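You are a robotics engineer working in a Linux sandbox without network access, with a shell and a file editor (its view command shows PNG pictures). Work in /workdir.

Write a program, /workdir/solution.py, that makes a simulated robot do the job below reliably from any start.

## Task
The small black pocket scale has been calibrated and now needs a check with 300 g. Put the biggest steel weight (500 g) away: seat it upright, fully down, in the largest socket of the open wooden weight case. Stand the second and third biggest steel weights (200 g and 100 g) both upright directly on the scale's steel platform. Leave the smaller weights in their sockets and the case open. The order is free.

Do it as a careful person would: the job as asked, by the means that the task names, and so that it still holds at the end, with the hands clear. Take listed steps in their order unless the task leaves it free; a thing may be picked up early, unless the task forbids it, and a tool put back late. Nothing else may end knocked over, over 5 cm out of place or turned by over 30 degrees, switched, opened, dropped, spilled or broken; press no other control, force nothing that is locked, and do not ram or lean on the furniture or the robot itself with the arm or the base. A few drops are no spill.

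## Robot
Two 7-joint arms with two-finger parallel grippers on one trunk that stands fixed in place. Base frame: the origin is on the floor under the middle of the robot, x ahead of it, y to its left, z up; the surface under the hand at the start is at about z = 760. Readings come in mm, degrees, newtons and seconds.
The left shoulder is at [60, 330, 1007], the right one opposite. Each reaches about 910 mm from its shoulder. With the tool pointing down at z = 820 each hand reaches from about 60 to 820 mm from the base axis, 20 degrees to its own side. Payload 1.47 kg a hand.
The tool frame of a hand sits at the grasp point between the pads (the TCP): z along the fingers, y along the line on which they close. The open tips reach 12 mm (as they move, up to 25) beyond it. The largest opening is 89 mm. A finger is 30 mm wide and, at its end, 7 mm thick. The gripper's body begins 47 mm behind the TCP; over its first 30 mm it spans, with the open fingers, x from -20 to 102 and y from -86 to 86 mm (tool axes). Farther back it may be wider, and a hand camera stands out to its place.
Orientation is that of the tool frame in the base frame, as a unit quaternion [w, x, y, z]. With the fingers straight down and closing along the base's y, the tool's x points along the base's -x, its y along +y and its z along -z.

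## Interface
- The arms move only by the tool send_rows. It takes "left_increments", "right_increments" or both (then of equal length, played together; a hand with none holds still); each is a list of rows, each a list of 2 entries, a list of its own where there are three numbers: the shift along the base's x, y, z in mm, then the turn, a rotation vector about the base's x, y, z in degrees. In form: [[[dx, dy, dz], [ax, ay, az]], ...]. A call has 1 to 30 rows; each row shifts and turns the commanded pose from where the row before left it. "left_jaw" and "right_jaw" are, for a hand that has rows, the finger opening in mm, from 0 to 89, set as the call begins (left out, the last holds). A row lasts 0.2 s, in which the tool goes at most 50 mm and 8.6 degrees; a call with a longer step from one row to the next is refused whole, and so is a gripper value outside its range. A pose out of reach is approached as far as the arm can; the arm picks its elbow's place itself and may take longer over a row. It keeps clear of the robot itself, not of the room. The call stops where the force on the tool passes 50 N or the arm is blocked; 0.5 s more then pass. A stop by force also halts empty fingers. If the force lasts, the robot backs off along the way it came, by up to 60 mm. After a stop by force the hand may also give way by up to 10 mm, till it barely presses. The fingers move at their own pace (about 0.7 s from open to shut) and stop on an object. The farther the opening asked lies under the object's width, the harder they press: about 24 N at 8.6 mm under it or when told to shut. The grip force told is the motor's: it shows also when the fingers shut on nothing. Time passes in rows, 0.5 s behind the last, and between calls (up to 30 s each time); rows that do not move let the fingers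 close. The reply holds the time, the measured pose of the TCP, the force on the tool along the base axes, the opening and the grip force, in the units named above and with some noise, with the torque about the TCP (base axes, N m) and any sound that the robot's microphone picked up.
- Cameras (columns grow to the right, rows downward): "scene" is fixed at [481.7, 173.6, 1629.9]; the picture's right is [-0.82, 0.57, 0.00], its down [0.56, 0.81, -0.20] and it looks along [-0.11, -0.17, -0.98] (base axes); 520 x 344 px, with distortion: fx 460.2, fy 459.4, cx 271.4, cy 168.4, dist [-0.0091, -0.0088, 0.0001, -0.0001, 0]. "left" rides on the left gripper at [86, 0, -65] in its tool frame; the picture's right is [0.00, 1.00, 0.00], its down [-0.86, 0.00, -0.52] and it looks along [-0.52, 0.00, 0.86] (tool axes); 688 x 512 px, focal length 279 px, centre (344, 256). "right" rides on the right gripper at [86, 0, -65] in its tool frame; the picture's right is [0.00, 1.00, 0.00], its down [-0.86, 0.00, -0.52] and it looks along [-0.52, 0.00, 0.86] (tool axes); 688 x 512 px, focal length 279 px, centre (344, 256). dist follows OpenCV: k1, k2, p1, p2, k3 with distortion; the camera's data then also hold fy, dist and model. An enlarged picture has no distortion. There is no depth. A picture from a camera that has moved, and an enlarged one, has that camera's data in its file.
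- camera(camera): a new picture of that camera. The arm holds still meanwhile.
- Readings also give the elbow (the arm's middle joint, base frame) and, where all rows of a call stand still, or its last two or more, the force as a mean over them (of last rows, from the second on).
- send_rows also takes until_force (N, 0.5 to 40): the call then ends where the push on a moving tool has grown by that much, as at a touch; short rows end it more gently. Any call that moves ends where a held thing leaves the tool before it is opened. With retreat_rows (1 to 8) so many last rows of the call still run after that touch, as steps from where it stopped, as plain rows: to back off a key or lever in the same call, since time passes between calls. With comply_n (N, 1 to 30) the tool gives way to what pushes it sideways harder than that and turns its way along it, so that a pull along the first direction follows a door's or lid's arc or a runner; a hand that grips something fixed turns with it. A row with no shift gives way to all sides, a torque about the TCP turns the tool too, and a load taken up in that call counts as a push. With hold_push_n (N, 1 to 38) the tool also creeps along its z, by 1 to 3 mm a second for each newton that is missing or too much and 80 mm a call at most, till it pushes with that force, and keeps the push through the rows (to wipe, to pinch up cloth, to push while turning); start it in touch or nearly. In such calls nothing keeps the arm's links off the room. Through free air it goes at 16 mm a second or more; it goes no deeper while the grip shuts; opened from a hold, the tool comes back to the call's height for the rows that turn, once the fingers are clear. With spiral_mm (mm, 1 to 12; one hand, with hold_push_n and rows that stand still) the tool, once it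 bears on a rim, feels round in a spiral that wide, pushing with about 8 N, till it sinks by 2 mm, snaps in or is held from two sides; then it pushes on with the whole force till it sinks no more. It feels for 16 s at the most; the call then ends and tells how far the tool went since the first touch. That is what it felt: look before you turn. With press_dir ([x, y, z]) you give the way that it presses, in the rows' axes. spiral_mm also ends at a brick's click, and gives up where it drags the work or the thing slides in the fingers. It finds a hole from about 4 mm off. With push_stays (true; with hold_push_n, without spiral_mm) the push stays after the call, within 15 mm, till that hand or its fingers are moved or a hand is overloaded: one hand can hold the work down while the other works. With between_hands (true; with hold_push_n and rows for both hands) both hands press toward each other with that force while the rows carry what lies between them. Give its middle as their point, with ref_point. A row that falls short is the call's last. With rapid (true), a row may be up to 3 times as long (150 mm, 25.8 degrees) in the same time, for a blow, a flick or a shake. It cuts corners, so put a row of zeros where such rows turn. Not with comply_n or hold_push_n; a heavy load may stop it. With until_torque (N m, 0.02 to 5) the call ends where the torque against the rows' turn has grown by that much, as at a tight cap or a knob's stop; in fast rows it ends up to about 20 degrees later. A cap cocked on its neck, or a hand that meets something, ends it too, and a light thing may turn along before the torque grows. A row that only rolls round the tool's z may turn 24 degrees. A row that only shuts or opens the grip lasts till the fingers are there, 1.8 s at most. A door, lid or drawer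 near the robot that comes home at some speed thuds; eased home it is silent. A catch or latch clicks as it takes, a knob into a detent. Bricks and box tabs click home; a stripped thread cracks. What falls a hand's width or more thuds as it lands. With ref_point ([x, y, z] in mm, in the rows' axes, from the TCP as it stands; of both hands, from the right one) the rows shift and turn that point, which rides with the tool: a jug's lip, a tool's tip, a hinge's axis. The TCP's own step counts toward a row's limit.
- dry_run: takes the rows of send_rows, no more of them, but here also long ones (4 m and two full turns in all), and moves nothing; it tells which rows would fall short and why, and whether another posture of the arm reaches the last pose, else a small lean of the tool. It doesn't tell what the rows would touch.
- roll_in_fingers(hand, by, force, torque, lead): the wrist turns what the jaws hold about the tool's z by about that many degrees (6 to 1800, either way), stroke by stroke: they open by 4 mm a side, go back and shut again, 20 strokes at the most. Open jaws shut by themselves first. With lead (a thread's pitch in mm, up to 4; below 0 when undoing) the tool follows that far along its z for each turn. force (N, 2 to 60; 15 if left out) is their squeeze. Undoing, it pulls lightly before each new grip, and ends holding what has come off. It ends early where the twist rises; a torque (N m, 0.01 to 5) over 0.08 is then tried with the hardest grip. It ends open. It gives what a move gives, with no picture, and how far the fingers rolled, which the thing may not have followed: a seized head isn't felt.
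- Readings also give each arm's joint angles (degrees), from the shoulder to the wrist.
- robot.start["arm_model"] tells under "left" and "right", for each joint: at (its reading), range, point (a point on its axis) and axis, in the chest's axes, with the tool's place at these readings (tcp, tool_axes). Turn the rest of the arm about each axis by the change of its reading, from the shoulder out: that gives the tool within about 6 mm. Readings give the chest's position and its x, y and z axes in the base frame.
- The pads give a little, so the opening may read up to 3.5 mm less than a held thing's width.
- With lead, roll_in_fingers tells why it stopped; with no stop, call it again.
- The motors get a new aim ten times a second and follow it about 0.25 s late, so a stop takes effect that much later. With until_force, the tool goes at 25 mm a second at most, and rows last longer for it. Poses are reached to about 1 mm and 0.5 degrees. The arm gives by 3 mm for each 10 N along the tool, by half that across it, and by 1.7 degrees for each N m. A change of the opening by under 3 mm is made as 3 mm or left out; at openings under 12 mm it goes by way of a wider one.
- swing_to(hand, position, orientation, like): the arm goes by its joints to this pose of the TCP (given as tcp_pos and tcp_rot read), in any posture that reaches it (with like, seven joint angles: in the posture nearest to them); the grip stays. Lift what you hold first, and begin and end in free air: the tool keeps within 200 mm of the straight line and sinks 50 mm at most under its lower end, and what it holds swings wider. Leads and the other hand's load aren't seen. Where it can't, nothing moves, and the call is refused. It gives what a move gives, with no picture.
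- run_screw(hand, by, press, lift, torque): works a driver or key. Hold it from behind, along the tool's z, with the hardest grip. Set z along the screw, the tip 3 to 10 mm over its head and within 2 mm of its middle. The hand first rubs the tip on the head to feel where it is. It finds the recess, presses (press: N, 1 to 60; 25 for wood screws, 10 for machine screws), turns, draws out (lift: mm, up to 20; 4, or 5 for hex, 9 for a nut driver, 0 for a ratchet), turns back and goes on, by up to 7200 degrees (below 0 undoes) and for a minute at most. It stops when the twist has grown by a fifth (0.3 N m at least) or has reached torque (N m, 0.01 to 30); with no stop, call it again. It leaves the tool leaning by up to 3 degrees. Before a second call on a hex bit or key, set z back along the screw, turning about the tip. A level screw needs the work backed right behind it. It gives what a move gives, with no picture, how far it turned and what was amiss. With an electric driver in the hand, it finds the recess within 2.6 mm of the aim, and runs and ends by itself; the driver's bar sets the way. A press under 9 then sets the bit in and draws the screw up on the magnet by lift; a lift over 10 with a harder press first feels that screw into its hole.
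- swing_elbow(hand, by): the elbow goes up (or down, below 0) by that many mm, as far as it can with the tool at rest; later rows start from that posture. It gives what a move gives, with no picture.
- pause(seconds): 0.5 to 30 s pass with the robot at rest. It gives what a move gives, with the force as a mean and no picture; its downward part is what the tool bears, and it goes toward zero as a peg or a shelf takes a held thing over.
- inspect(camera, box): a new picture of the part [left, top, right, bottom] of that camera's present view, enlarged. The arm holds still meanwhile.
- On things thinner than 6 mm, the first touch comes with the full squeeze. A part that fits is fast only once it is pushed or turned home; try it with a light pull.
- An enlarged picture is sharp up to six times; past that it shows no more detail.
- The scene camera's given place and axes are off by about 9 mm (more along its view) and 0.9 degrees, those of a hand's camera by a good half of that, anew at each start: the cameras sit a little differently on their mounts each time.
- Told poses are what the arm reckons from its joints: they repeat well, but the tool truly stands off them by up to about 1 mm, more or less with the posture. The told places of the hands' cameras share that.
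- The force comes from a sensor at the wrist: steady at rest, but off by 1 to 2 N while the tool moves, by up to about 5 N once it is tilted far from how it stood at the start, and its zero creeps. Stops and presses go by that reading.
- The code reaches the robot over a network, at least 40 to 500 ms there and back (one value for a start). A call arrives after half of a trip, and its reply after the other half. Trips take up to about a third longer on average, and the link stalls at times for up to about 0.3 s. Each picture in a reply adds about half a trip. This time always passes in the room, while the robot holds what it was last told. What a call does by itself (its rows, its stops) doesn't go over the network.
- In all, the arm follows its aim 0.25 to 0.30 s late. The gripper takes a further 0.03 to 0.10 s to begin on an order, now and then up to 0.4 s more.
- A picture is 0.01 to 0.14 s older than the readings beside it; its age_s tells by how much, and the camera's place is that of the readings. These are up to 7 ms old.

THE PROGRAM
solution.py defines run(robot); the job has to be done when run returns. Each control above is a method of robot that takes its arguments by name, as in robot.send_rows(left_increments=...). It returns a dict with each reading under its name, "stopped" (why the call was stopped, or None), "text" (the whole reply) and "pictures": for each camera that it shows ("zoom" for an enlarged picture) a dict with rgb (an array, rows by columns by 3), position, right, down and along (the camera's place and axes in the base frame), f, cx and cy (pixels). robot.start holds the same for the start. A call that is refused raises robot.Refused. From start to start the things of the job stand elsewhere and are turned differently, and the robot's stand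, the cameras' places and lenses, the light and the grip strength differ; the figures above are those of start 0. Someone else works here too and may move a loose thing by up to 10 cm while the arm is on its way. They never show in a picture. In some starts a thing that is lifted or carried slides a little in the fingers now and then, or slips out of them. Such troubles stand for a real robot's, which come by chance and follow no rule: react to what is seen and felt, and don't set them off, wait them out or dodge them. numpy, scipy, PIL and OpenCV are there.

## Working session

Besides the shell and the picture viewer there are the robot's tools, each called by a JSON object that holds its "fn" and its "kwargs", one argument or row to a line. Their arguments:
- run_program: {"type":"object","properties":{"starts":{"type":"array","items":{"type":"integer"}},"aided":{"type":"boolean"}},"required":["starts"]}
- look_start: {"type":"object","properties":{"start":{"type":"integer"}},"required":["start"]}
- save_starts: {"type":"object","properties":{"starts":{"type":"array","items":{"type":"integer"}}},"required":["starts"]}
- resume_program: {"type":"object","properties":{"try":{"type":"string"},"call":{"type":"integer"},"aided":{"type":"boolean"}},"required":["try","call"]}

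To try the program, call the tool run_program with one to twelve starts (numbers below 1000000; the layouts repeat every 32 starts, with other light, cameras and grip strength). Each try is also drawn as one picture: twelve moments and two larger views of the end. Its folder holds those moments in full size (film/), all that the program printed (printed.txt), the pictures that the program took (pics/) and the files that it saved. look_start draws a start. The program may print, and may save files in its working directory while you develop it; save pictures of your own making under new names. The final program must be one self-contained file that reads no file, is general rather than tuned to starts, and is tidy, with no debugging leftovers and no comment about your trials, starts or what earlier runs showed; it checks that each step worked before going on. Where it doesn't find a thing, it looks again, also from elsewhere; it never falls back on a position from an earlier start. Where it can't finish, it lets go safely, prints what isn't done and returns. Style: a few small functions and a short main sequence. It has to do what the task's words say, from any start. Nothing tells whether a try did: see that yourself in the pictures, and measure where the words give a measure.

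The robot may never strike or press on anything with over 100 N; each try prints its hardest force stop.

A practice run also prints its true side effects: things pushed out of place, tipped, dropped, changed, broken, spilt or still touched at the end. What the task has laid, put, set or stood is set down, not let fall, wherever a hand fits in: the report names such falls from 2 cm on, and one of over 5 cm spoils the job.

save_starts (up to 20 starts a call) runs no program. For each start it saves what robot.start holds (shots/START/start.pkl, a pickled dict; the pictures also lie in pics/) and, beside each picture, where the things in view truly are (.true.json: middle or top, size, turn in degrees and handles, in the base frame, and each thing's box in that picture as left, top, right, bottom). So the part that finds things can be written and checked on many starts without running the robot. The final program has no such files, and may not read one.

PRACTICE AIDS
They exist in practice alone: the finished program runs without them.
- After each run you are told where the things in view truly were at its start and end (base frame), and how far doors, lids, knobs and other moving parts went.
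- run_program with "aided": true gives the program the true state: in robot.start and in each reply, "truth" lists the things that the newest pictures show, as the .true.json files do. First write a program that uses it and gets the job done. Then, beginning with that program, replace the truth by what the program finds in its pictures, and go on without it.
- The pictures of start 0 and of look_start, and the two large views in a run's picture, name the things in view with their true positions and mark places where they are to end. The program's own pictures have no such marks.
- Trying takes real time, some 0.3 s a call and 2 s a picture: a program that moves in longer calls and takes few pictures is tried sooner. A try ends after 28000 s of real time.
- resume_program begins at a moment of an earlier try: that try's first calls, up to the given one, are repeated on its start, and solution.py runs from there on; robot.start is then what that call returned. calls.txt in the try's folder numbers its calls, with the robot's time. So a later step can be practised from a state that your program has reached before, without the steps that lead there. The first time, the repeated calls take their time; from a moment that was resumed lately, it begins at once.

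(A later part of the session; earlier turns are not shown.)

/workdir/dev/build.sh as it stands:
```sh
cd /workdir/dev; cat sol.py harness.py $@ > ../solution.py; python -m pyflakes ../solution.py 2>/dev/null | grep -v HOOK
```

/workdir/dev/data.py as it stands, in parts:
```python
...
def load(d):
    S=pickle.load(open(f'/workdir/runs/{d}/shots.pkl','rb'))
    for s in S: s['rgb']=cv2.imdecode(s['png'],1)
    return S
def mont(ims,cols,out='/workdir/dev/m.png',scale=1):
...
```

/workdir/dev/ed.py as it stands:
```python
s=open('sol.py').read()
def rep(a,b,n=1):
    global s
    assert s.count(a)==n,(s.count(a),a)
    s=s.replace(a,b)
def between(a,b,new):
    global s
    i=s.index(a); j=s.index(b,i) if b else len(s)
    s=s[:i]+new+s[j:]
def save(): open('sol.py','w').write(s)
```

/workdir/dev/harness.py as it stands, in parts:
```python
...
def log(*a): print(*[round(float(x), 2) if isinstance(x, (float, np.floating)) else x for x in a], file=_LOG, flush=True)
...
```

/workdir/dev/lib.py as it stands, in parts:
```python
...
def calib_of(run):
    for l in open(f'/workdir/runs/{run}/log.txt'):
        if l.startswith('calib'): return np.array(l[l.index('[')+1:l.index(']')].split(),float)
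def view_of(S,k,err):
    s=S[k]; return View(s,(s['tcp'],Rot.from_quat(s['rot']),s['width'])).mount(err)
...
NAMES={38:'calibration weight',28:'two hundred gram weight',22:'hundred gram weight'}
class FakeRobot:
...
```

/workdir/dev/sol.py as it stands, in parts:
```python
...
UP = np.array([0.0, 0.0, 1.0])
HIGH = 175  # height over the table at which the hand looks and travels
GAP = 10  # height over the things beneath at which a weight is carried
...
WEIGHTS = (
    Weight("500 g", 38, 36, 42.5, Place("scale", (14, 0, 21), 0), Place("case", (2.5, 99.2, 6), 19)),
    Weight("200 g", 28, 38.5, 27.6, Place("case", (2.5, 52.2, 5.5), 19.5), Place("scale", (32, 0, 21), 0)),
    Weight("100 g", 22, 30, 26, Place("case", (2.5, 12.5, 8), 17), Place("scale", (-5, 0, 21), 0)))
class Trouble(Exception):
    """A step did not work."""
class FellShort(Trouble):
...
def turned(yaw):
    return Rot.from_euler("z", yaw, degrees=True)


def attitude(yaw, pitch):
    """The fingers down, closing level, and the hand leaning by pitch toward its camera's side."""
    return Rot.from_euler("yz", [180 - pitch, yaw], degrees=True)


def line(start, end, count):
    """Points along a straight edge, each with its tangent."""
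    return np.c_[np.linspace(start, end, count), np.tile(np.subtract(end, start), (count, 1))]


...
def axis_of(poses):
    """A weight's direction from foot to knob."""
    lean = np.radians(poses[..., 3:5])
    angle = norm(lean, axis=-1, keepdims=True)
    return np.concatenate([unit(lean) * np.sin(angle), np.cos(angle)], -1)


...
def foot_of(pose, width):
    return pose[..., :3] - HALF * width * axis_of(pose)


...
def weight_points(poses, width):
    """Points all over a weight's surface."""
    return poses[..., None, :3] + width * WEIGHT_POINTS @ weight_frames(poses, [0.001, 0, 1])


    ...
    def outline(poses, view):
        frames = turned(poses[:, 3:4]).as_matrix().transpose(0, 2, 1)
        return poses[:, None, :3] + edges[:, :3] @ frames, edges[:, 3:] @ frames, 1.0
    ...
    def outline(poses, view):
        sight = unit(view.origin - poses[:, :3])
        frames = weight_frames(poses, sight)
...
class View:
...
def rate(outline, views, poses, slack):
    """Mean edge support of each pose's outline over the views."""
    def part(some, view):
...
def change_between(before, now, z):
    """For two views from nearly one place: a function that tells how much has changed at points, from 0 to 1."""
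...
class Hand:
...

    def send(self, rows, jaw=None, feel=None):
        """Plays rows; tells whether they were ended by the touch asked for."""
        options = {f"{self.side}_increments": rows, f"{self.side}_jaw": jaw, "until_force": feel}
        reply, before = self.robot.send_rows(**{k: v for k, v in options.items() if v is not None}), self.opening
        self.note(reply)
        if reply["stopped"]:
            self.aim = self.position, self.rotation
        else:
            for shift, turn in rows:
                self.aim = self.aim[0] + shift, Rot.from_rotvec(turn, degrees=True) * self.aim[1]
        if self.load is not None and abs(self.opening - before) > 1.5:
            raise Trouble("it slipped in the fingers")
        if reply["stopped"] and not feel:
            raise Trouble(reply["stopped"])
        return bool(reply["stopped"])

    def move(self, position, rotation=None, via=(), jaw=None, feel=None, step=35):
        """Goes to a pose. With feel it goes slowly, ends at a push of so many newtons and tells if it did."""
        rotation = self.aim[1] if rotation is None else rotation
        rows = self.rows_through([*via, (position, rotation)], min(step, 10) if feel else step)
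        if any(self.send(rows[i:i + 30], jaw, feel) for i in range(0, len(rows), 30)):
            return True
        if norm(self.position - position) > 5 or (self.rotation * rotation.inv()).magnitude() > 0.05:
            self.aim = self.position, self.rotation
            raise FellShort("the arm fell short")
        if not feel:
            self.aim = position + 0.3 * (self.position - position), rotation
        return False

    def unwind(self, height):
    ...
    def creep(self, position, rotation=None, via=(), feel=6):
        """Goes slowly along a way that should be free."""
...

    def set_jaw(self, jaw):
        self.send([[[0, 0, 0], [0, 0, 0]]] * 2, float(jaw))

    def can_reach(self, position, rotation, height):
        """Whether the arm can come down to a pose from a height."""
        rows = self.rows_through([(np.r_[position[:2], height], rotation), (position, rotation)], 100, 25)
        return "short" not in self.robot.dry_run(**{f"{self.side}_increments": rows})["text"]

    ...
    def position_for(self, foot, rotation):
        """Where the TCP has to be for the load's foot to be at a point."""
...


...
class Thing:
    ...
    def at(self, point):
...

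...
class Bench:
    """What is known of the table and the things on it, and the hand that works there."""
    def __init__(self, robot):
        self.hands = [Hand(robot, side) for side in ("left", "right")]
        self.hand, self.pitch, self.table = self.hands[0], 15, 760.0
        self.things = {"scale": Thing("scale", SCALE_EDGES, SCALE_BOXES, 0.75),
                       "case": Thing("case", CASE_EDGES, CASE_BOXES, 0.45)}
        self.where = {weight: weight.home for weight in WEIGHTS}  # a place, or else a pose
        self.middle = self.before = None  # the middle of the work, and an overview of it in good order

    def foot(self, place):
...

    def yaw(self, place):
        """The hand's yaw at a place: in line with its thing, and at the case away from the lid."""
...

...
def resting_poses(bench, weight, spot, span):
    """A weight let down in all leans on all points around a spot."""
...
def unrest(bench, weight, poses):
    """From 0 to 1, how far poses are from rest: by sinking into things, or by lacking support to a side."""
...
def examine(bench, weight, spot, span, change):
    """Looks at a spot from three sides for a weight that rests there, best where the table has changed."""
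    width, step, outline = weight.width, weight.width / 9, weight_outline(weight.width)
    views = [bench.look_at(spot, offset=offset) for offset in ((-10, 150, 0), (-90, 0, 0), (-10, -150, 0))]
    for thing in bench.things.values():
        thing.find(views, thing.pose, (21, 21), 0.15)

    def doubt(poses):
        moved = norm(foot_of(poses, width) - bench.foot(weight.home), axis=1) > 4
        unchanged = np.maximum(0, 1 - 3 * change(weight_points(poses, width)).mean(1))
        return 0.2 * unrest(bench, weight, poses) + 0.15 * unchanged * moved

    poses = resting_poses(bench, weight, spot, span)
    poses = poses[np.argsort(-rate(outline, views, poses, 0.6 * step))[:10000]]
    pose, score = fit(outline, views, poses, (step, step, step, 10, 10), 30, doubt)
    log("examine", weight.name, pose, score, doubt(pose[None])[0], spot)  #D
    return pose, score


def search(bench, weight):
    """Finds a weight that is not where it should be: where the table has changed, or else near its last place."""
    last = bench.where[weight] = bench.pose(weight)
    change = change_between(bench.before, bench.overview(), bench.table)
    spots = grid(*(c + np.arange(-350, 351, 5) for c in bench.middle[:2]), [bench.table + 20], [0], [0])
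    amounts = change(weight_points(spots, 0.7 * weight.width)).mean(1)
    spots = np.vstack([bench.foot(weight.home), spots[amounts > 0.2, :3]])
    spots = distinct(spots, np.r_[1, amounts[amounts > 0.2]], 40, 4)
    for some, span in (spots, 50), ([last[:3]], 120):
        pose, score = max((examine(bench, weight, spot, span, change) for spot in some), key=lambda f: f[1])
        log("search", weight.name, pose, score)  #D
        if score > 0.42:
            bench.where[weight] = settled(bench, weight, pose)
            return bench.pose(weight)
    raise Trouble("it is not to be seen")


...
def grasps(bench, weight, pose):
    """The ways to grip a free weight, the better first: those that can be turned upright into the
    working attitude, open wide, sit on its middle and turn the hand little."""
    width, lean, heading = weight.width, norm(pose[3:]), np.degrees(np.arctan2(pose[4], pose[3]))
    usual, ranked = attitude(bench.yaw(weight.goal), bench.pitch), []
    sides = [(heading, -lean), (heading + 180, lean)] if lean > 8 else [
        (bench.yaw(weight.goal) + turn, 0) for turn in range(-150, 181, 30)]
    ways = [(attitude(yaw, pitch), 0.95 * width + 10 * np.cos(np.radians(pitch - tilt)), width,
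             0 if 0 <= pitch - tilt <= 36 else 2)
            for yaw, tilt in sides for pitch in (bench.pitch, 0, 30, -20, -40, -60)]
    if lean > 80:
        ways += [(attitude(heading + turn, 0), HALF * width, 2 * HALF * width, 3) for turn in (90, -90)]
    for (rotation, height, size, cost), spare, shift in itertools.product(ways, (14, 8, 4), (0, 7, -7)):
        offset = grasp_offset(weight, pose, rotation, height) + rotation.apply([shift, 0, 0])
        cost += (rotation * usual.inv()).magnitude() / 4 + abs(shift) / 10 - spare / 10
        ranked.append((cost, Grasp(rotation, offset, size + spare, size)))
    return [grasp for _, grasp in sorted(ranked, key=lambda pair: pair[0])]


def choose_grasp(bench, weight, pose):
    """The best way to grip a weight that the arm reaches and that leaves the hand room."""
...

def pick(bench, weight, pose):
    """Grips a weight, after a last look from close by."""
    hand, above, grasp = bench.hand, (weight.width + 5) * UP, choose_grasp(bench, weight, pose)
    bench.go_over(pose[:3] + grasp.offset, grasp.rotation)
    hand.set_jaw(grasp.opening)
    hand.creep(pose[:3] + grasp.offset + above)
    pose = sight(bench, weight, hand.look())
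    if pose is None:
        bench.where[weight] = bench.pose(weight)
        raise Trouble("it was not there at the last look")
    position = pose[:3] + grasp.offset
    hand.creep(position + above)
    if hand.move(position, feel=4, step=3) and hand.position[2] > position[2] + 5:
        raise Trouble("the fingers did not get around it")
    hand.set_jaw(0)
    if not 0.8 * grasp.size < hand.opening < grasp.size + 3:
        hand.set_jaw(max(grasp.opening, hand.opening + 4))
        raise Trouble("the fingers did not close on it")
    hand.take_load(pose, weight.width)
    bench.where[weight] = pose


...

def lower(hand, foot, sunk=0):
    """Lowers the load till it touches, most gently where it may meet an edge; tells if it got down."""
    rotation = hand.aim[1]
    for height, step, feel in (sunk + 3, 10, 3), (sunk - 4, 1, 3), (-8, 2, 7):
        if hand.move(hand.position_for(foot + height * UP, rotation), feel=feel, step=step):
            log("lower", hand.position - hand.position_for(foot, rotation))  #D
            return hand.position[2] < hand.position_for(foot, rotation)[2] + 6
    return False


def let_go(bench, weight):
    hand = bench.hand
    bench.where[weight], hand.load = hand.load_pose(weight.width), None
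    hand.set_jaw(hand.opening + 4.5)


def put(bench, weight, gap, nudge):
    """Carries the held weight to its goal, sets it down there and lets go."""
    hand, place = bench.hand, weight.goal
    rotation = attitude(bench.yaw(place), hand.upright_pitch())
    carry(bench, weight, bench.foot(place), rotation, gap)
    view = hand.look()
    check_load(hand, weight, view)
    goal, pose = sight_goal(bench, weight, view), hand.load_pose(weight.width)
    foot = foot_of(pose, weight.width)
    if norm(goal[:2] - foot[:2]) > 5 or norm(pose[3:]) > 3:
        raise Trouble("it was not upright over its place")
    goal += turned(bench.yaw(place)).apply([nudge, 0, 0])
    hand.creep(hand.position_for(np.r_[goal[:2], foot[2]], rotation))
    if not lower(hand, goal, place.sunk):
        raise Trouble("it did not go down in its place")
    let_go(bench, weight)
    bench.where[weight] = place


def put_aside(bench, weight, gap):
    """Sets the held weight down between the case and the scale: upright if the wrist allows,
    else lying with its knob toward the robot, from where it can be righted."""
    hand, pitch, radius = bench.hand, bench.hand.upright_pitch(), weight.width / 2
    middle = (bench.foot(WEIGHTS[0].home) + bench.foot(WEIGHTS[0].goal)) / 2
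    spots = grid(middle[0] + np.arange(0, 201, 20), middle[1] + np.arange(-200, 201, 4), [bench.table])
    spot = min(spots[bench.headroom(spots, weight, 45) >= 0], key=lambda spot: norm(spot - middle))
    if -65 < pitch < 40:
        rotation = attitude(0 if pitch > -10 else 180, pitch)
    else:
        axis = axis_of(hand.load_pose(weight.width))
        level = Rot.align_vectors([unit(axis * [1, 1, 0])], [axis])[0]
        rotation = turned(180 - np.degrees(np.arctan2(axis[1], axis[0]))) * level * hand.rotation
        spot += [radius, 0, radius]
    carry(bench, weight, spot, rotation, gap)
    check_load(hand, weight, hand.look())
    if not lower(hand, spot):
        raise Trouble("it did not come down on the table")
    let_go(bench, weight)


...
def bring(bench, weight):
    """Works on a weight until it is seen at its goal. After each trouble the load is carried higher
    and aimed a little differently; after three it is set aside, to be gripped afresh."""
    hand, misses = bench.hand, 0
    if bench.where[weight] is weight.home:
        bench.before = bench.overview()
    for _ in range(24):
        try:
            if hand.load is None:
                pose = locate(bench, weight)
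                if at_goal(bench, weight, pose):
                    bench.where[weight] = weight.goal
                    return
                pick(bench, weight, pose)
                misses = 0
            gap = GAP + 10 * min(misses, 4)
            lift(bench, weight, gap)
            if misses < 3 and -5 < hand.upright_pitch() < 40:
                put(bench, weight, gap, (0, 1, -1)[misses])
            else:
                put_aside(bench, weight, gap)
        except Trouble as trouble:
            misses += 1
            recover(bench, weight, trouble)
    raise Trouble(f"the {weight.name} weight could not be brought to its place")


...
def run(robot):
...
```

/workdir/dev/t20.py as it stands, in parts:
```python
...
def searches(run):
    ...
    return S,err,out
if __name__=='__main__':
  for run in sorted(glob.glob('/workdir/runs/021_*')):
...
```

```bash
cd /workdir/dev; nproc; cat > e.py <<'E'
exec(open('ed.py').read())
between('    def doubt(poses):\n        moved','    poses = resting_poses','''    def flanks(poses, view):
        return [part[:, :16] for part in outline(poses, view)]

    def doubt(poses):
        moved = norm(foot_of(poses, width) - bench.foot(weight.home), axis=1) > 4
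        unchanged = np.maximum(0, 1 - 3 * change(weight_points(poses, width)).mean(1))
        flankless = np.maximum(0, 1 - 6 * rate(flanks, views, poses, 0.5 * step))
        return 0.2 * (unrest(bench, weight, poses) + unchanged * moved + flankless)

''')
save()
E
python e.py; cat > t21.py <<'E'
from t20 import *
import time,sys
from multiprocessing import Pool
cv2.setNumThreads(1)
def job(run):
    S,err,out=searches(run); res=[]; L=[l for l in open(f'/workdir/runs/{run}/log.txt') if l.startswith('examine')]; i=0; seen={}
    for s in out:
        w=s['w']; weight=[x for x in WEIGHTS if x.width==w][0]; t=S[s['ex'][-1]]['truth'][NAMES[w]]
        key=(w,*np.round(t['c']/4)); seen[key]=seen.get(key,0)+1
        lines=L[i:i+len(s['ex'])]; i+=len(s['ex'])
        if seen[key]>2: continue
        b=Bench(FakeRobot()); b.table=s['table']; b.things['scale'].pose=s['scale']; b.things['case'].pose=s['case']
        for x in WEIGHTS:
            if x.width>w: b.where[x]=x.goal
        change=change_between(view_of(S,s['before'],err),view_of(S,s['ov'],err),s['table']); txt=f"{run[4:]} {w} {t['c']} {t.get('tilt')}: "
        for k,l in zip(s['ex'],lines):
            spot=np.array(l[l.rindex('[')+1:l.rindex(']')].split(),float); it=iter([view_of(S,j,err) for j in range(k-2,k+1)])
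            b.look_at=lambda *a,**k: next(it)
            for th in b.things.values(): th.find=lambda *a:0
            pose,score=examine(b,weight,spot,50,change); e=np.linalg.norm(pose[:3]-t['c'])
            near=np.abs(spot[:2]-t['c'][:2]).max()<50
            txt+=f" {'T' if e<5 else 'MISS' if near else 'f'}{score:.2f}"+(f"({e:.1f},{np.linalg.norm(pose[3:]):.0f})" if e<5 else '')
        res.append(txt)
    return res
if __name__=='__main__':
    runs=[r.split('/')[-1] for p in sys.argv[1:] for r in sorted(glob.glob(f'/workdir/runs/{p}*'))]
    for r in Pool(4).map(job,runs): print('\n'.join(r))
E
time python t21.py 021
```

```text
2
start1 38 [631.  24. 814.] 0:  T0.77(1.4,0) T0.70(1.4,0) T0.73(1.4,1) f-0.06
start1 38 [625. -77. 793.] 0:  f0.29 T0.65(2.3,0) T0.65(2.0,0) f0.33
start1 38 [549. -20. 793.] 0:  f0.29 T0.69(1.7,1) f0.25 T0.62(1.5,0)
start1 28 [600. -47. 784.] 0:  f0.32 T0.67(1.8,0) T0.74(1.8,0) f0.30
start1 22 [ 614. -211.  805.] 0:  T0.49(1.5,1) f0.04 f0.16 T0.58(0.9,0)
start1 22 [ 568. -121.  779.] 0:  f0.34 T0.60(1.4,0)
start16 38 [677. -38. 793.] 0:  f0.30 T0.77(1.5,0) f0.30 T0.80(1.5,1)
start16 28 [ 673. -139.  790.] 0:  T0.62(1.5,1) f0.21 f0.22 T0.46(1.8,1)
start16 28 [ 612. -114.  784.] 0:  f0.32 T0.80(0.2,1) f0.21 f0.26
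start16 22 [ 673. -178.  788.] 0:  T0.48(1.2,1) f0.29 f0.20 T0.27(1.9,1)
start16 22 [621. -99. 771.] 90:  f0.37 f-0.05 f-0.12 f0.18
start16 22 [621. -99. 771.] 90:  f0.36 T0.54(1.0,89) f0.05 f0.27
start16 22 [648. -19. 771.] 90:  f0.25 f0.60 f0.37 f0.12
start16 22 [648. -19. 771.] 90:  f0.18 f0.57 f0.21 f0.23
start16 22 [672.  -7. 771.] 90:  f0.36 T0.67(1.2,90) T0.66(1.3,90) f0.36
start16 22 [670.  62. 801.] 0:  f0.36 f0.16 f0.21 f0.21
start16 22 [670.  62. 801.] 0:  f0.35 T0.88(1.8,1) f0.24 T0.88(1.5,0)
start3 38 [452.  95. 814.] 0:  T0.81(0.9,0) T0.71(1.2,0) f0.20 T0.38(3.1,1)
start3 38 [450.  91. 814.] 0:  T0.84(1.3,0) T0.67(1.0,1) T0.75(1.8,0) f0.13
start3 28 [ 189. -477.   14.] 90:  f0.34 f0.12 f0.02 f0.07
start3 28 [ 189. -477.   14.] 90:  f0.35 f-0.00 f0.12 f0.33
start7 38 [575. 241. 779.] 90:  f0.53 T0.53(1.0,89) f0.32 T0.55(0.4,88)
start7 38 [513. 212. 779.] 90:  f0.35 T0.51(1.0,89) f0.34 T0.48(1.1,89)
start7 38 [576. 239. 793.] 0:  f0.32 T0.79(0.8,0) T0.79(0.8,1) f0.32
start7 28 [519.  95. 788.] 38:  T0.46(3.1,42) T0.43(1.4,40) f0.18 f0.15
start7 28 [519.  95. 788.] 38:  T0.59(1.7,39) MISS0.40 f0.15 f-0.01
real	6m15.028s
user	9m43.882s
sys	0m21.325s
```

```bash
cd /workdir/dev; cat > e.py <<'E'
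exec(open('ed.py').read())
between('    ways = [(attitude(yaw, pitch), 0.95','    if lean > 80','''    for (yaw, tilt), pitch in itertools.product(sides, (bench.pitch, 0, 30, -20, -40, -60)):
        slant, cost = np.radians(pitch - tilt), 0 if 0 <= pitch - tilt <= 36 else 2
        ways.append((attitude(yaw, pitch), 0.95 * width + 10 * np.cos(slant), width, cost))
        if abs(slant) < 0.9:  # by the knob
            height = 1.3 * width + 10 * np.cos(slant) + 15 * abs(np.sin(slant))
            ways.append((attitude(yaw, pitch), height, 0.88 * width, cost + 2.5))
''')
rep("usual, ranked = attitude(bench.yaw(weight.goal), bench.pitch), []","usual, ways, ranked = attitude(bench.yaw(weight.goal), bench.pitch), [], []")
save()
E
python e.py; cat > t22.py <<'E'
from lib import *
import sys
rng=np.random.default_rng(1)
b=Bench(FakeRobot()); b.things['case'].pose=np.array([570,54,760,0.]); b.things['scale'].pose=np.array([570,324,760,0.])
b.hand.can_reach=lambda *a:True
w=WEIGHTS[1]; b.where[WEIGHTS[0]]=WEIGHTS[0].goal
p=np.array([518.7,96,786.7,10,-38.5]); b.where[w]=p
g=choose_grasp(b,w,p); print((g.rotation*attitude(0,0).inv()).as_euler('yzx',degrees=True),g[1:])
im=np.full((3,560,330,3),255,np.uint8)
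for i,w in enumerate(WEIGHTS):
    for x in WEIGHTS: b.where[x]=x.goal if x.width>w.width else x.home
    P=np.vstack([resting_poses(b,w,(555,y),50) for y in (70,170,270,370)])
    P=P[rng.permutation(len(P))[:30000]]; P=P[unrest(b,w,P)<0.01]
    lean=np.linalg.norm(P[:,3:],axis=1)
    for name,m in (('up',lean<5),('lean',(lean>25)&(lean<80)),('lie',lean>85)):
        n=0; Q=P[m][:60]
        for p in Q:
            b.where[w]=p
            try: choose_grasp(b,w,p); col=(0,160,0)
            except Trouble: n+=1; col=(255,0,0)
            f=lambda q:(int((q[0]-480)*1.5),int((q[1]-40)*1.4))
            cv2.line(im[i],f(foot_of(p,w.width)),f(p[:3]+0.87*w.width*axis_of(p)),col,1); cv2.circle(im[i],f(p[:3]+0.87*w.width*axis_of(p)),3,col,-1)
        print(w.name,name,n,'/',len(Q),m.sum())
    for t in b.things.values():
        for lo,hi,_ in t.boxes: cv2.rectangle(im[i],f(t.at((*lo,0))),f(t.at((*hi,0))),(0,0,0))
data.mont(list(im),3)
E
time python t22.py
```

```text
[ 20.   -75.44  -0.  ] (array([  5.56, -21.39,  34.48]), 38.64, 24.64)
500 g up 0 / 60 345
500 g lean 4 / 60 3835
500 g lie 0 / 60 4644
200 g up 0 / 60 380
200 g lean 8 / 60 4335
200 g lie 4 / 60 5692
100 g up 0 / 60 410
100 g lean 15 / 60 4848
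100 g lie 1 / 60 6514<sys>:0: UserWarning: Gimbal lock detected. Setting third angle to zero since it is not possible to uniquely determine all angles.

real	0m56.326s
user	0m51.465s
sys	0m1.736s
```

View /workdir/dev/m.png

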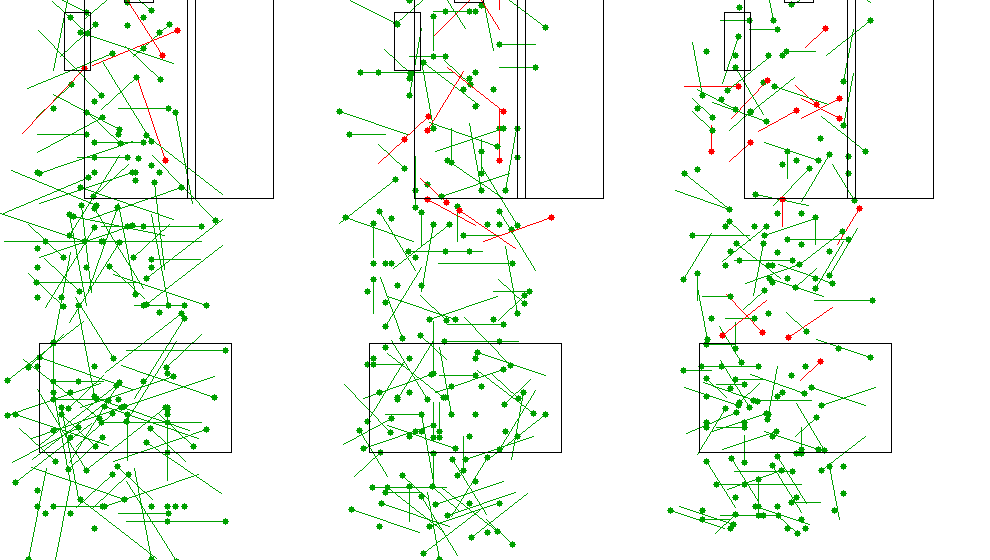

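```bash
cd /workdir/dev; cat > e.py <<'E'
exec(open('ed.py').read())
rep('''    def send(self, rows, jaw=None, feel=None):
        """Plays rows; tells whether they were ended by the touch asked for."""
        options = {f"{self.side}_increments": rows, f"{self.side}_jaw": jaw, "until_force": feel}
''','''    def send(self, rows, jaw=None, feel=None, **options):
        """Plays rows; tells whether they were ended by the touch asked for."""
        options.update({f"{self.side}_increments": rows, f"{self.side}_jaw": jaw, "until_force": feel})
''')
rep('''        if not feel:
            self.aim = position + 0.3 * (self.position - position), rotation
        return False
''','''        self.aim = position + 0.3 * (self.position - position), rotation
        return False
''')
rep('''    def set_jaw(self, jaw):
        self.send([[[0, 0, 0], [0, 0, 0]]] * 2, float(jaw))
''','''    def centre(self, position):
        """Creeps to a position, and on till the readings say that the hand is right over it."""
        for _ in range(4):
            self.creep(position)
            log("centre", self.position - position)  #D
            if norm((self.position - position)[:2]) < 0.3:
                break
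            self.aim = self.position, self.aim[1]

    def feel_for_hole(self):
        """Lets the load, which bears on a rim, feel round for the hole and sink into it."""
        self.send([STILL] * 3, hold_push_n=7, spiral_mm=5, press_dir=[0, 0, -1])
        self.aim = self.position, self.aim[1]

    def set_jaw(self, jaw):
        self.send([STILL] * 2, float(jaw))
''')
rep('''HIGH = 175 ''','''STILL = [[0, 0, 0], [0, 0, 0]]  # a row without motion
HIGH = 175 ''')
between('def lower(hand','def let_go','''def lower(hand, foot, sunk=0):
    """Lowers the load till it touches, most gently where it may meet an edge; tells if it got down."""
    down = hand.position_for(foot, hand.aim[1])
    for height, step, feel in (sunk + 3, 10, 3), (sunk - 4, 1, 3), (-8, 2, 7):
        if hand.move(down + height * UP, feel=feel, step=step):
            log("lower", hand.position - down)  #D
            if sunk and abs(hand.position[2] - down[2] - sunk) < 5:
                hand.feel_for_hole()
                log("lower spiral", hand.position - down)  #D
            return hand.position[2] < down[2] + 6
        if height > sunk:
            hand.centre(down + height * UP)
    return False


''')
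rep('''def put(bench, weight, gap, nudge):''','''def put(bench, weight, gap):''')
rep('''    goal += turned(bench.yaw(place)).apply([nudge, 0, 0])
''','''    goal += BIAS * bool(place.sunk)  #D
''')
rep("put(bench, weight, gap, (0, 1, -1)[misses])","put(bench, weight, gap)")
rep('''    """Works on a weight until it is seen at its goal. After each trouble the load is carried higher
    and aimed a little differently; after three it is set aside, to be gripped afresh."""''','''    """Works on a weight until it is seen at its goal. After each trouble the load is carried higher;
    after three it is set aside, to be gripped afresh."""''')
# poses that came to nothing
rep('''        self.middle = self.before = None''','''        self.suspect = []  # where weights were taken to be, but could not be picked up
        self.middle = self.before = None''')
rep('''        return 0.2 * (unrest(bench, weight, poses) + unchanged * moved + flankless)
''','''        failed = sum(norm(poses[:, :3] - point, axis=1) < width / 2 for point in bench.suspect)
        return 0.2 * (unrest(bench, weight, poses) + unchanged * moved + flankless) + 0.04 * failed
''')
rep('''                pick(bench, weight, pose)
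                misses = 0
''','''                bench.suspect.append(pose[:3])
                pick(bench, weight, pose)
                misses, bench.suspect = 0, []
''')
rep("if score > 0.42:","if score > 0.38:")
save()
E
python e.py; cat >> harness.py <<'E'
BIAS = np.zeros(3)
E
cat > bias.py <<'E'
_a = np.random.default_rng(int(time.time() * 1000) % 10**8).uniform(0, 6.28)
BIAS = 3.0 * np.array([np.cos(_a), np.sin(_a), 0]); log("lower bias", BIAS)
WEIGHTS_ALL = WEIGHTS
def HOOK(s, name, kw):
    if "spiral_mm" in kw:
        r = s.robot.send_rows(**kw); s.last = r; log("lower text", r["stopped"], "|", r["text"].replace("\n", " ")[:900]); return r
_bring = bring
def bring(bench, weight):
    if weight.width == 38: _bring(bench, weight)
E
sh build.sh bias.py
```

```text
(no output)
```

{"fn": "run_program", "kwargs": {
  "starts": [0,16,3],
  "aided": true
}}

```text
start 0: the program ran to its end; ended at 1541 s after 688 calls; force stops 0; side effects: weight case was pushed out of place; picture: runs/022_start0/film.png
truly, at the start (base frame, mm): calibration weight middle [534.0, 196.0, 814.0], turned -90.0 degrees; five hundred gram socket top [523.0, 25.0, 766.0], turned -90.0 degrees; two hundred gram weight middle [523.0, -22.0, 790.0], turned -109.0 degrees; pocket scale platform top [534.0, 196.0, 781.0], turned -90.0 degrees; hundred gram weight middle [523.0, -62.0, 788.0], turned -98.0 degrees; tare key middle [471.0, 176.0, 780.0], slid to -0.0 (shut 0.0, open 1.0); mode key middle [478.0, 176.0, 780.0], slid to -0.0 (shut 0.0, open 1.0); power key middle [484.0, 176.0, 779.0], slid to -0.0 (shut 0.0, open 1.0); pocket scale middle [520.0, 196.0, 771.0], turned -90.0 degrees; case hook middle [481.0, -57.0, 775.0], turned to 70.0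 degrees (shut 0.0, open 70.0); weight case lid middle [591.0, -74.0, 820.0], turned to 92.0 degrees (shut 0.0, open 92.0); fifty gram weight middle [523.0, -96.0, 787.0], turned -87.0 degrees; twenty gram weight middle [523.0, -125.0, 787.0], turned -76.0 degrees; weight case middle [520.0, -74.0, 773.0], turned -90.0 degrees; twenty gram weight middle [523.0, -152.0, 787.0], turned -65.0 degrees; weighing dish middle [655.0, 325.0, 771.0], turned -90.0 degrees
truly, at the end (base frame, mm): calibration weight middle [479.0, 111.0, 793.0], turned 42.0 degrees; five hundred gram socket top [436.0, 26.0, 766.0], turned -80.0 degrees; two hundred gram weight middle [444.0, -20.0, 790.0], turned -99.0 degrees; pocket scale platform top [534.0, 196.0, 781.0], turned -90.0 degrees; hundred gram weight middle [451.0, -59.0, 788.0], turned -88.0 degrees; power key middle [484.0, 176.0, 780.0], slid to -0.0 (shut 0.0, open 1.0); mode key middle [478.0, 176.0, 780.0], slid to -0.0 (shut 0.0, open 1.0); tare key middle [471.0, 176.0, 780.0], slid to -0.0 (shut 0.0, open 1.0); pocket scale middle [520.0, 196.0, 771.0], turned -90.0 degrees; weight case lid middle [519.0, -59.0, 820.0], turned to 92.0 degrees (shut 0.0, open 92.0); case hook middle [409.0, -61.0, 775.0], turned to 70.0 degrees (shut 0.0, open 70.0); weight case middle [450.0, -72.0, 773.0], turned -80.0 degrees; fifty gram weight middle [457.0, -93.0, 787.0], turned -77.0 degrees; twenty gram weight middle [462.0, -122.0, 787.0], turned -66.0 degrees; twenty gram weight middle [467.0, -149.0, 787.0], turned -55.0 degrees; weighing dish middle [655.0, 325.0, 771.0], turned -90.0 degrees
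truly, parts that move: tare key slides from 0 (shut) to 1 (open) mm: -0 at the start, -0 to -0 on the way, -0 at the end; mode key slides from 0 (shut) to 1 (open) mm: -0 at the start, -0 to -0 on the way, -0 at the end; power key slides from 0 (shut) to 1 (open) mm: -0 at the start, -0 to -0 on the way, -0 at the end; case hook turns from 0 (shut) to 70 (open) degrees: 70 at the start, 70 to 70 on the way, 70 at the end; weight case lid turns from 0 (shut) to 92 (open) degrees: 92 at the start, 92 to 92 on the way, 92 at the end; tester slider slides from 0 (shut) to 20 (open) mm: 0 at the start, 0 to 0 on the way, 0 at the end; right work table drawer slides from 0 (shut) to 661 (open) mm: 0 at the start, 0 to 0 on the way, 0 at the end; tester needle turns from -44 (shut) to 46 (open) degrees: -44 at the start, -44 to -44 on the way, -44 at the end
The 500 g weight: it did not go down in its place.
The 500 g weight: it was not upright over its place.
The 500 g weight: stopped in row 3 (left hand): it sank and bears again, or is held from two sides; the commanded pose is now the measured one.
The 500 g weight: it was not there at the last look.
The 500 g weight: it did not go down in its place.
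The 500 g weight: it did not go down in its place.
The 500 g weight: it did not go down in its place.
The 500 g weight: the arm fell short.
The 500 g weight: it did not go down in its place.
The 500 g weight: the arm fell short.
The 500 g weight: it did not go down in its place.
The 500 g weight: it did not go down in its place.
The 500 g weight: the fingers did not close on it.
The 500 g weight: stopped in row 3 (left hand): it sank and bears again, or is held from two sides; the commanded pose is now the measured one.
The 500 g weight: the fingers did not close on it.
The 500 g weight: it did not go down in its place.
Stopped: the 500 g weight could not be brought to its place.
Not in place: the 500 g weight, the 200 g weight, the 100 g weight.

start 16: the program ran to its end; ended at 1054 s after 395 calls; force stops 0; side effects: none; picture: runs/022_start16/film.png
truly, at the start (base frame, mm): calibration weight middle [684.0, 80.0, 814.0], turned -90.0 degrees; five hundred gram socket top [673.0, -91.0, 766.0], turned -90.0 degrees; two hundred gram weight middle [673.0, -138.0, 790.0], turned -109.0 degrees; pocket scale platform top [684.0, 80.0, 781.0], turned -90.0 degrees; hundred gram weight middle [673.0, -177.0, 788.0], turned -98.0 degrees; pocket scale middle [670.0, 80.0, 771.0], turned -90.0 degrees
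truly, at the end (base frame, mm): calibration weight middle [687.0, -75.0, 888.0], turned -85.0 degrees; five hundred gram socket top [645.0, -93.0, 766.0], turned -86.0 degrees; two hundred gram weight middle [649.0, -138.0, 790.0], turned -105.0 degrees; pocket scale platform top [684.0, 80.0, 781.0], turned -90.0 degrees; hundred gram weight middle [651.0, -178.0, 788.0], turned -94.0 degrees; weight case lid middle [719.0, -187.0, 820.0], turned to 92.0 degrees (shut 0.0, open 92.0); case hook middle [609.0, -177.0, 775.0], turned to 70.0 degrees (shut 0.0, open 70.0); fifty gram weight middle [653.0, -212.0, 787.0], turned -83.0 degrees; weight case middle [649.0, -192.0, 773.0], turned -86.0 degrees; power key middle [634.0, 60.0, 780.0], slid to -0.0 (shut 0.0, open 1.0); mode key middle [628.0, 60.0, 780.0], slid to -0.0 (shut 0.0, open 1.0); tare key middle [621.0, 60.0, 780.0], slid to -0.0 (shut 0.0, open 1.0); twenty gram weight middle [655.0, -242.0, 787.0], turned -72.0 degrees; pocket scale middle [670.0, 80.0, 771.0], turned -90.0 degrees; twenty gram weight middle [657.0, -269.0, 787.0], turned -61.0 degrees; ten gram weight middle [659.0, -295.0, 787.0], turned -50.0 degrees
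truly, parts that move: case hook turns from 0 (shut) to 70 (open) degrees: 70 at the start, 70 to 70 on the way, 70 at the end; weight case lid turns from 0 (shut) to 92 (open) degrees: 92 at the start, 92 to 92 on the way, 92 at the end; tare key slides from 0 (shut) to 1 (open) mm: -0 at the start, -0 to -0 on the way, -0 at the end; mode key slides from 0 (shut) to 1 (open) mm: -0 at the start, -0 to -0 on the way, -0 at the end; power key slides from 0 (shut) to 1 (open) mm: -0 at the start, -0 to -0 on the way, -0 at the end; right work table drawer slides from 0 (shut) to 661 (open) mm: 0 at the start, 0 to 0 on the way, 0 at the end; left work table drawer slides from 0 (shut) to 661 (open) mm: 0 at the start, 0 to 0 on the way, 0 at the end; tester slider slides from 0 (shut) to 20 (open) mm: 0 at the start, 0 to 0 on the way, 0 at the end
The 500 g weight: it did not go down in its place.
The 500 g weight: the arm fell short.
The 500 g weight: it was not upright over its place.
The 500 g weight: it did not go down in its place.
The 500 g weight: the case was not where it had been.
The 500 g weight: it did not go down in its place.
The 500 g weight: it was not upright over its place.
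The 500 g weight: it did not go down in its place.
The 500 g weight: it was not upright over its place.
The 500 g weight: it did not go down in its place.
The 500 g weight: it did not go down in its place.
The 500 g weight: it was not upright over its place.
The 500 g weight: the arm fell short.
The 500 g weight: the arm fell short.
The 500 g weight: something was in the way.
The 500 g weight: something was in the way.
The 500 g weight: something was in the way.
The 500 g weight: something was in the way.
The 500 g weight: something was in the way.
Stopped: the 500 g weight could not be brought to its place.
Not in place: the 500 g weight, the 200 g weight, the 100 g weight.

start 3: the program ran to its end; ended at 848 s after 440 calls; force stops 0; side effects: none; picture: runs/022_start3/film.png
truly, at the start (base frame, mm): calibration weight middle [452.0, 100.0, 814.0], turned -90.0 degrees; five hundred gram socket top [441.0, -71.0, 766.0], turned -90.0 degrees; two hundred gram weight middle [441.0, -118.0, 790.0], turned -109.0 degrees; pocket scale platform top [452.0, 100.0, 781.0], turned -90.0 degrees; hundred gram weight middle [441.0, -157.0, 788.0], turned -98.0 degrees; weight case lid middle [509.0, -170.0, 820.0], turned to 92.0 degrees (shut 0.0, open 92.0); fifty gram weight middle [441.0, -191.0, 787.0], turned -87.0 degrees; case hook middle [399.0, -153.0, 775.0], turned to 70.0 degrees (shut 0.0, open 70.0); twenty gram weight middle [441.0, -221.0, 787.0], turned -76.0 degrees; twenty gram weight middle [441.0, -248.0, 787.0], turned -65.0 degrees; weight case middle [438.0, -170.0, 773.0], turned -90.0 degrees; tare key middle [389.0, 80.0, 779.0], slid to -0.0 (shut 0.0, open 1.0); mode key middle [396.0, 80.0, 779.0], slid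 to -0.0 (shut 0.0, open 1.0); power key middle [402.0, 80.0, 779.0], slid to -0.0 (shut 0.0, open 1.0); ten gram weight middle [441.0, -274.0, 787.0], turned -54.0 degrees; pocket scale middle [438.0, 100.0, 771.0], turned -90.0 degrees
truly, at the end (base frame, mm): calibration weight middle [552.0, 22.0, 793.0], turned -105.0 degrees; five hundred gram socket top [417.0, -54.0, 766.0], turned -86.0 degrees; two hundred gram weight middle [421.0, -100.0, 790.0], turned -105.0 degrees; pocket scale platform top [452.0, 100.0, 781.0], turned -90.0 degrees; hundred gram weight middle [423.0, -139.0, 788.0], turned -94.0 degrees; weight case lid middle [491.0, -148.0, 820.0], turned to 92.0 degrees (shut 0.0, open 92.0); pocket scale middle [438.0, 100.0, 771.0], turned -90.0 degrees; power key middle [402.0, 80.0, 780.0], slid to -0.0 (shut 0.0, open 1.0); mode key middle [396.0, 80.0, 780.0], slid to -0.0 (shut 0.0, open 1.0); tare key middle [389.0, 80.0, 780.0], slid to -0.0 (shut 0.0, open 1.0); fifty gram weight middle [426.0, -174.0, 787.0], turned -83.0 degrees; weight case middle [421.0, -153.0, 773.0], turned -86.0 degrees; case hook middle [381.0, -138.0, 775.0], turned to 70.0 degrees (shut 0.0, open 70.0); twenty gram weight middle [427.0, -203.0, 787.0], turned -72.0 degrees; twenty gram weight middle [429.0, -230.0, 787.0], turned -61.0 degrees; woven mat middle [830.0, 30.0, 761.0], its own corners [[665.0, 260.0, 761.0], [665.0, -200.0, 761.0], [995.0, -200.0, 761.0], [995.0, 260.0, 761.0]], 100% lying open
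truly, parts that move: weight case lid turns from 0 (shut) to 92 (open) degrees: 92 at the start, 92 to 92 on the way, 92 at the end; case hook turns from 0 (shut) to 70 (open) degrees: 70 at the start, 70 to 70 on the way, 70 at the end; tare key slides from 0 (shut) to 1 (open) mm: -0 at the start, -0 to -0 on the way, -0 at the end; mode key slides from 0 (shut) to 1 (open) mm: -0 at the start, -0 to -0 on the way, -0 at the end; power key slides from 0 (shut) to 1 (open) mm: -0 at the start, -0 to -0 on the way, -0 at the end; left work table drawer slides from 0 (shut) to 661 (open) mm: 0 at the start, 0 to 0 on the way, 0 at the end; tester slider slides from 0 (shut) to 20 (open) mm: 0 at the start, 0 to 0 on the way, 0 at the end; right work table drawer slides from 0 (shut) to 661 (open) mm: 0 at the start, 0 to 0 on the way, 0 at the end
The 500 g weight: stopped in row 3 (right hand): it sank and bears again, or is held from two sides; the commanded pose is now the measured one.
The 500 g weight: stopped in row 3 (right hand): it sank and bears again, or is held from two sides; the commanded pose is now the measured one.
The 500 g weight: stopped in row 3 (right hand): it sank and bears again, or is held from two sides; the commanded pose is now the measured one.
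The 500 g weight: stopped in row 3 (right hand): it sank and bears again, or is held from two sides; the commanded pose is now the measured one.
The 500 g weight: it was not upright over its place.
The 500 g weight: stopped in row 3 (right hand): it sank and bears again, or is held from two sides; the commanded pose is now the measured one.
The 500 g weight: stopped in row 3 (right hand): it sank and bears again, or is held from two sides; the commanded pose is now the measured one.
The 500 g weight: stopped in row 3 (right hand): it sank and bears again, or is held from two sides; the commanded pose is now the measured one.
The 500 g weight: stopped in row 3 (right hand): it sank and bears again, or is held from two sides; the commanded pose is now the measured one.
The 500 g weight: the case was not where it had been.
The 500 g weight: stopped in row 3 (right hand): it sank and bears again, or is held from two sides; the commanded pose is now the measured one.
The 500 g weight: stopped in row 3 (right hand): it sank and bears again, or is held from two sides; the commanded pose is now the measured one.
The 500 g weight: stopped in row 3 (right hand): it sank and bears again, or is held from two sides; the commanded pose is now the measured one.
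The 500 g weight: stopped in row 3 (right hand): it sank and bears again, or is held from two sides; the commanded pose is now the measured one.
The 500 g weight: it was not upright over its place.
The 500 g weight: it did not go down in its place.
The 500 g weight: it was not upright over its place.
The 500 g weight: stopped in row 3 (right hand): it sank and bears again, or is held from two sides; the commanded pose is now the measured one.
Stopped: the 500 g weight could not be brought to its place.
Not in place: the 500 g weight, the 200 g weight, the 100 g weight.
```

```bash
cd /workdir/dev; for s in 0 16 3; do echo == $s; grep "^lower\|^centre\|TROUBLE\|TRUE weight case \[" ../runs/022_start$s/log.txt | sed 's/  */ /g; s/left_tcp_rot.*//; s/right_tcp_rot.*//' | cut -c1-330 | head -16; done
```

```text
== 0
lower bias [-2.49 -1.67 0. ]
 TRUE weight case [520. -74. 773.] -90.0 0
centre [ 0.01 0.28 -0.05]
lower [ 0.51 0.08 20.05]
lower text None | clock: 72.6 left_tcp_pos: [516.5, 27.9, 841.1] 
lower spiral [-0.69 4.78 14.85]
TROUBLE 500 g it did not go down in its place
 TRUE weight case [511. -71. 773.] -88.0 0
TROUBLE 500 g it was not upright over its place
centre [ 0.09 -0.36 -0.64]
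centre [-0.41 0.54 -0.14]
centre [ 0.59 -0.36 0.86]
centre [-0.21 0.44 -0.54]
lower [-0.41 -0.56 20.26]
lower text stopped in row 3 (left hand): it sank and bears again, or is held from two sides; the commanded pose is now the measured one | clock: 106.3 left_tcp_pos: [500.5, 24.3, 833.1] 
TROUBLE 500 g stopped in row 3 (left hand): it sank and bears again, or is held from two sides; the commanded pose is now the measured one
== 16
lower bias [-2.49 -1.67 0. ]
 TRUE weight case [ 670. -190. 773.] -90.0 0
centre [ 0.19 0.54 -0.48]
centre [ 0.39 -0.66 0.12]
centre [-0.31 0.64 0.32]
centre [-0.21 0.44 0.02]
lower [ 0.29 -0.16 19.82]
lower text None | clock: 93.9 left_tcp_pos: [299.8, 449.6, 1099.3] 
lower spiral [-4.91 -2.16 19.62]
TROUBLE 500 g it did not go down in its place
 TRUE weight case [ 667. -195. 773.] -89.0 0
TROUBLE 500 g the arm fell short
TROUBLE 500 g it was not upright over its place
centre [1.02 0.65 0.62]
centre [-0.08 -0.55 -0.38]
centre [-0.08 -0.65 -0.38]
== 3
lower bias [-0.66 2.93 0. ]
 TRUE weight case [ 438. -170. 773.] -90.0 0
centre [-0.47 -0. -0.19]
centre [0.33 0.7 0.31]
centre [-0.37 -0.2 -0.39]
centre [-0.17 -0.3 0.11]
lower [ 0.63 -0. 19.21]
lower text stopped in row 3 (right hand): it sank and bears again, or is held from two sides; the commanded pose is now the measured one | clock: 71.2 left_tcp_pos: [300.1, 449.6, 1100.1] 
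TROUBLE 500 g stopped in row 3 (right hand): it sank and bears again, or is held from two sides; the commanded pose is now the measured one
centre [0.3 0.04 0.25]
centre [0.3 0.04 0.15]
centre [-0.5 0.64 -0.35]
centre [ 0.4 -0.06 -0.05]
lower [-0.4 -0.76 19.55]
lower text stopped in row 3 (right hand): it sank and bears again, or is held from two sides; the commanded pose is now the measured one | clock: 88.9 left_tcp_pos: [300.1, 449.7, 1100.1] 
TROUBLE 500 g stopped in row 3 (right hand): it sank and bears again, or is held from two sides; the commanded pose is now the measured one
```

```bash
cd /workdir/dev; cat > e.py <<'E'
exec(open('ed.py').read())
rep('''    def send(self, rows, jaw=None, feel=None, **options):
        """Plays rows; tells whether they were ended by the touch asked for."""
        options.update({f"{self.side}_increments": rows, f"{self.side}_jaw": jaw, "until_force": feel})
''','''    def send(self, rows, jaw=None, feel=None):
        """Plays rows; tells whether they were ended by the touch asked for."""
        options = {f"{self.side}_increments": rows, f"{self.side}_jaw": jaw, "until_force": feel}
''')
between('    def centre(self','    def can_reach','''    def set_jaw(self, jaw):
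        self.send([[[0, 0, 0], [0, 0, 0]]] * 2, float(jaw))

''')
rep('''STILL = [[0, 0, 0], [0, 0, 0]]  # a row without motion
''','')
rep("position + 0.3 * (self.position - position), rotation","position + 0.4 * (self.position - position), rotation  # so that small errors do not add up")
between('def lower(hand','def let_go','''def lower(hand, foot, sunk=0):
    """Lowers the load till it touches, most gently where it may meet an edge; tells how far short it stopped."""
    down = hand.position_for(foot, hand.aim[1])
    for height, step, feel in (sunk + 5, 10, 3), (sunk + 3, 2, 3), (sunk - 4, 1, 3), (-8, 2, 7):
        if hand.move(down + height * UP, feel=feel, step=step):
            log("lower", hand.position - down)  #D
            return hand.position[2] - down[2]
        log("centre", hand.position - down)  #D
    raise Trouble("there was nothing under it")


''')
rep('''    if not lower(hand, goal, place.sunk):
        raise Trouble("it did not go down in its place")
''','''    short = lower(hand, goal, place.sunk)
    if short > 6:
        if abs(short - place.sunk) < 5:  # on the rim: its height tells how far off the foot is along the line of sight
            ray = foot - view.origin
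            hand.load[0] += hand.rotation.inv().apply(ray / ray[2] * (place.sunk + 0.6 - short))
        raise Trouble("it did not go down in its place")
''')
rep("    if not lower(hand, spot):","    if lower(hand, spot) > 6:")
save()
E
python e.py; sh build.sh
```

```text
(no output)
```

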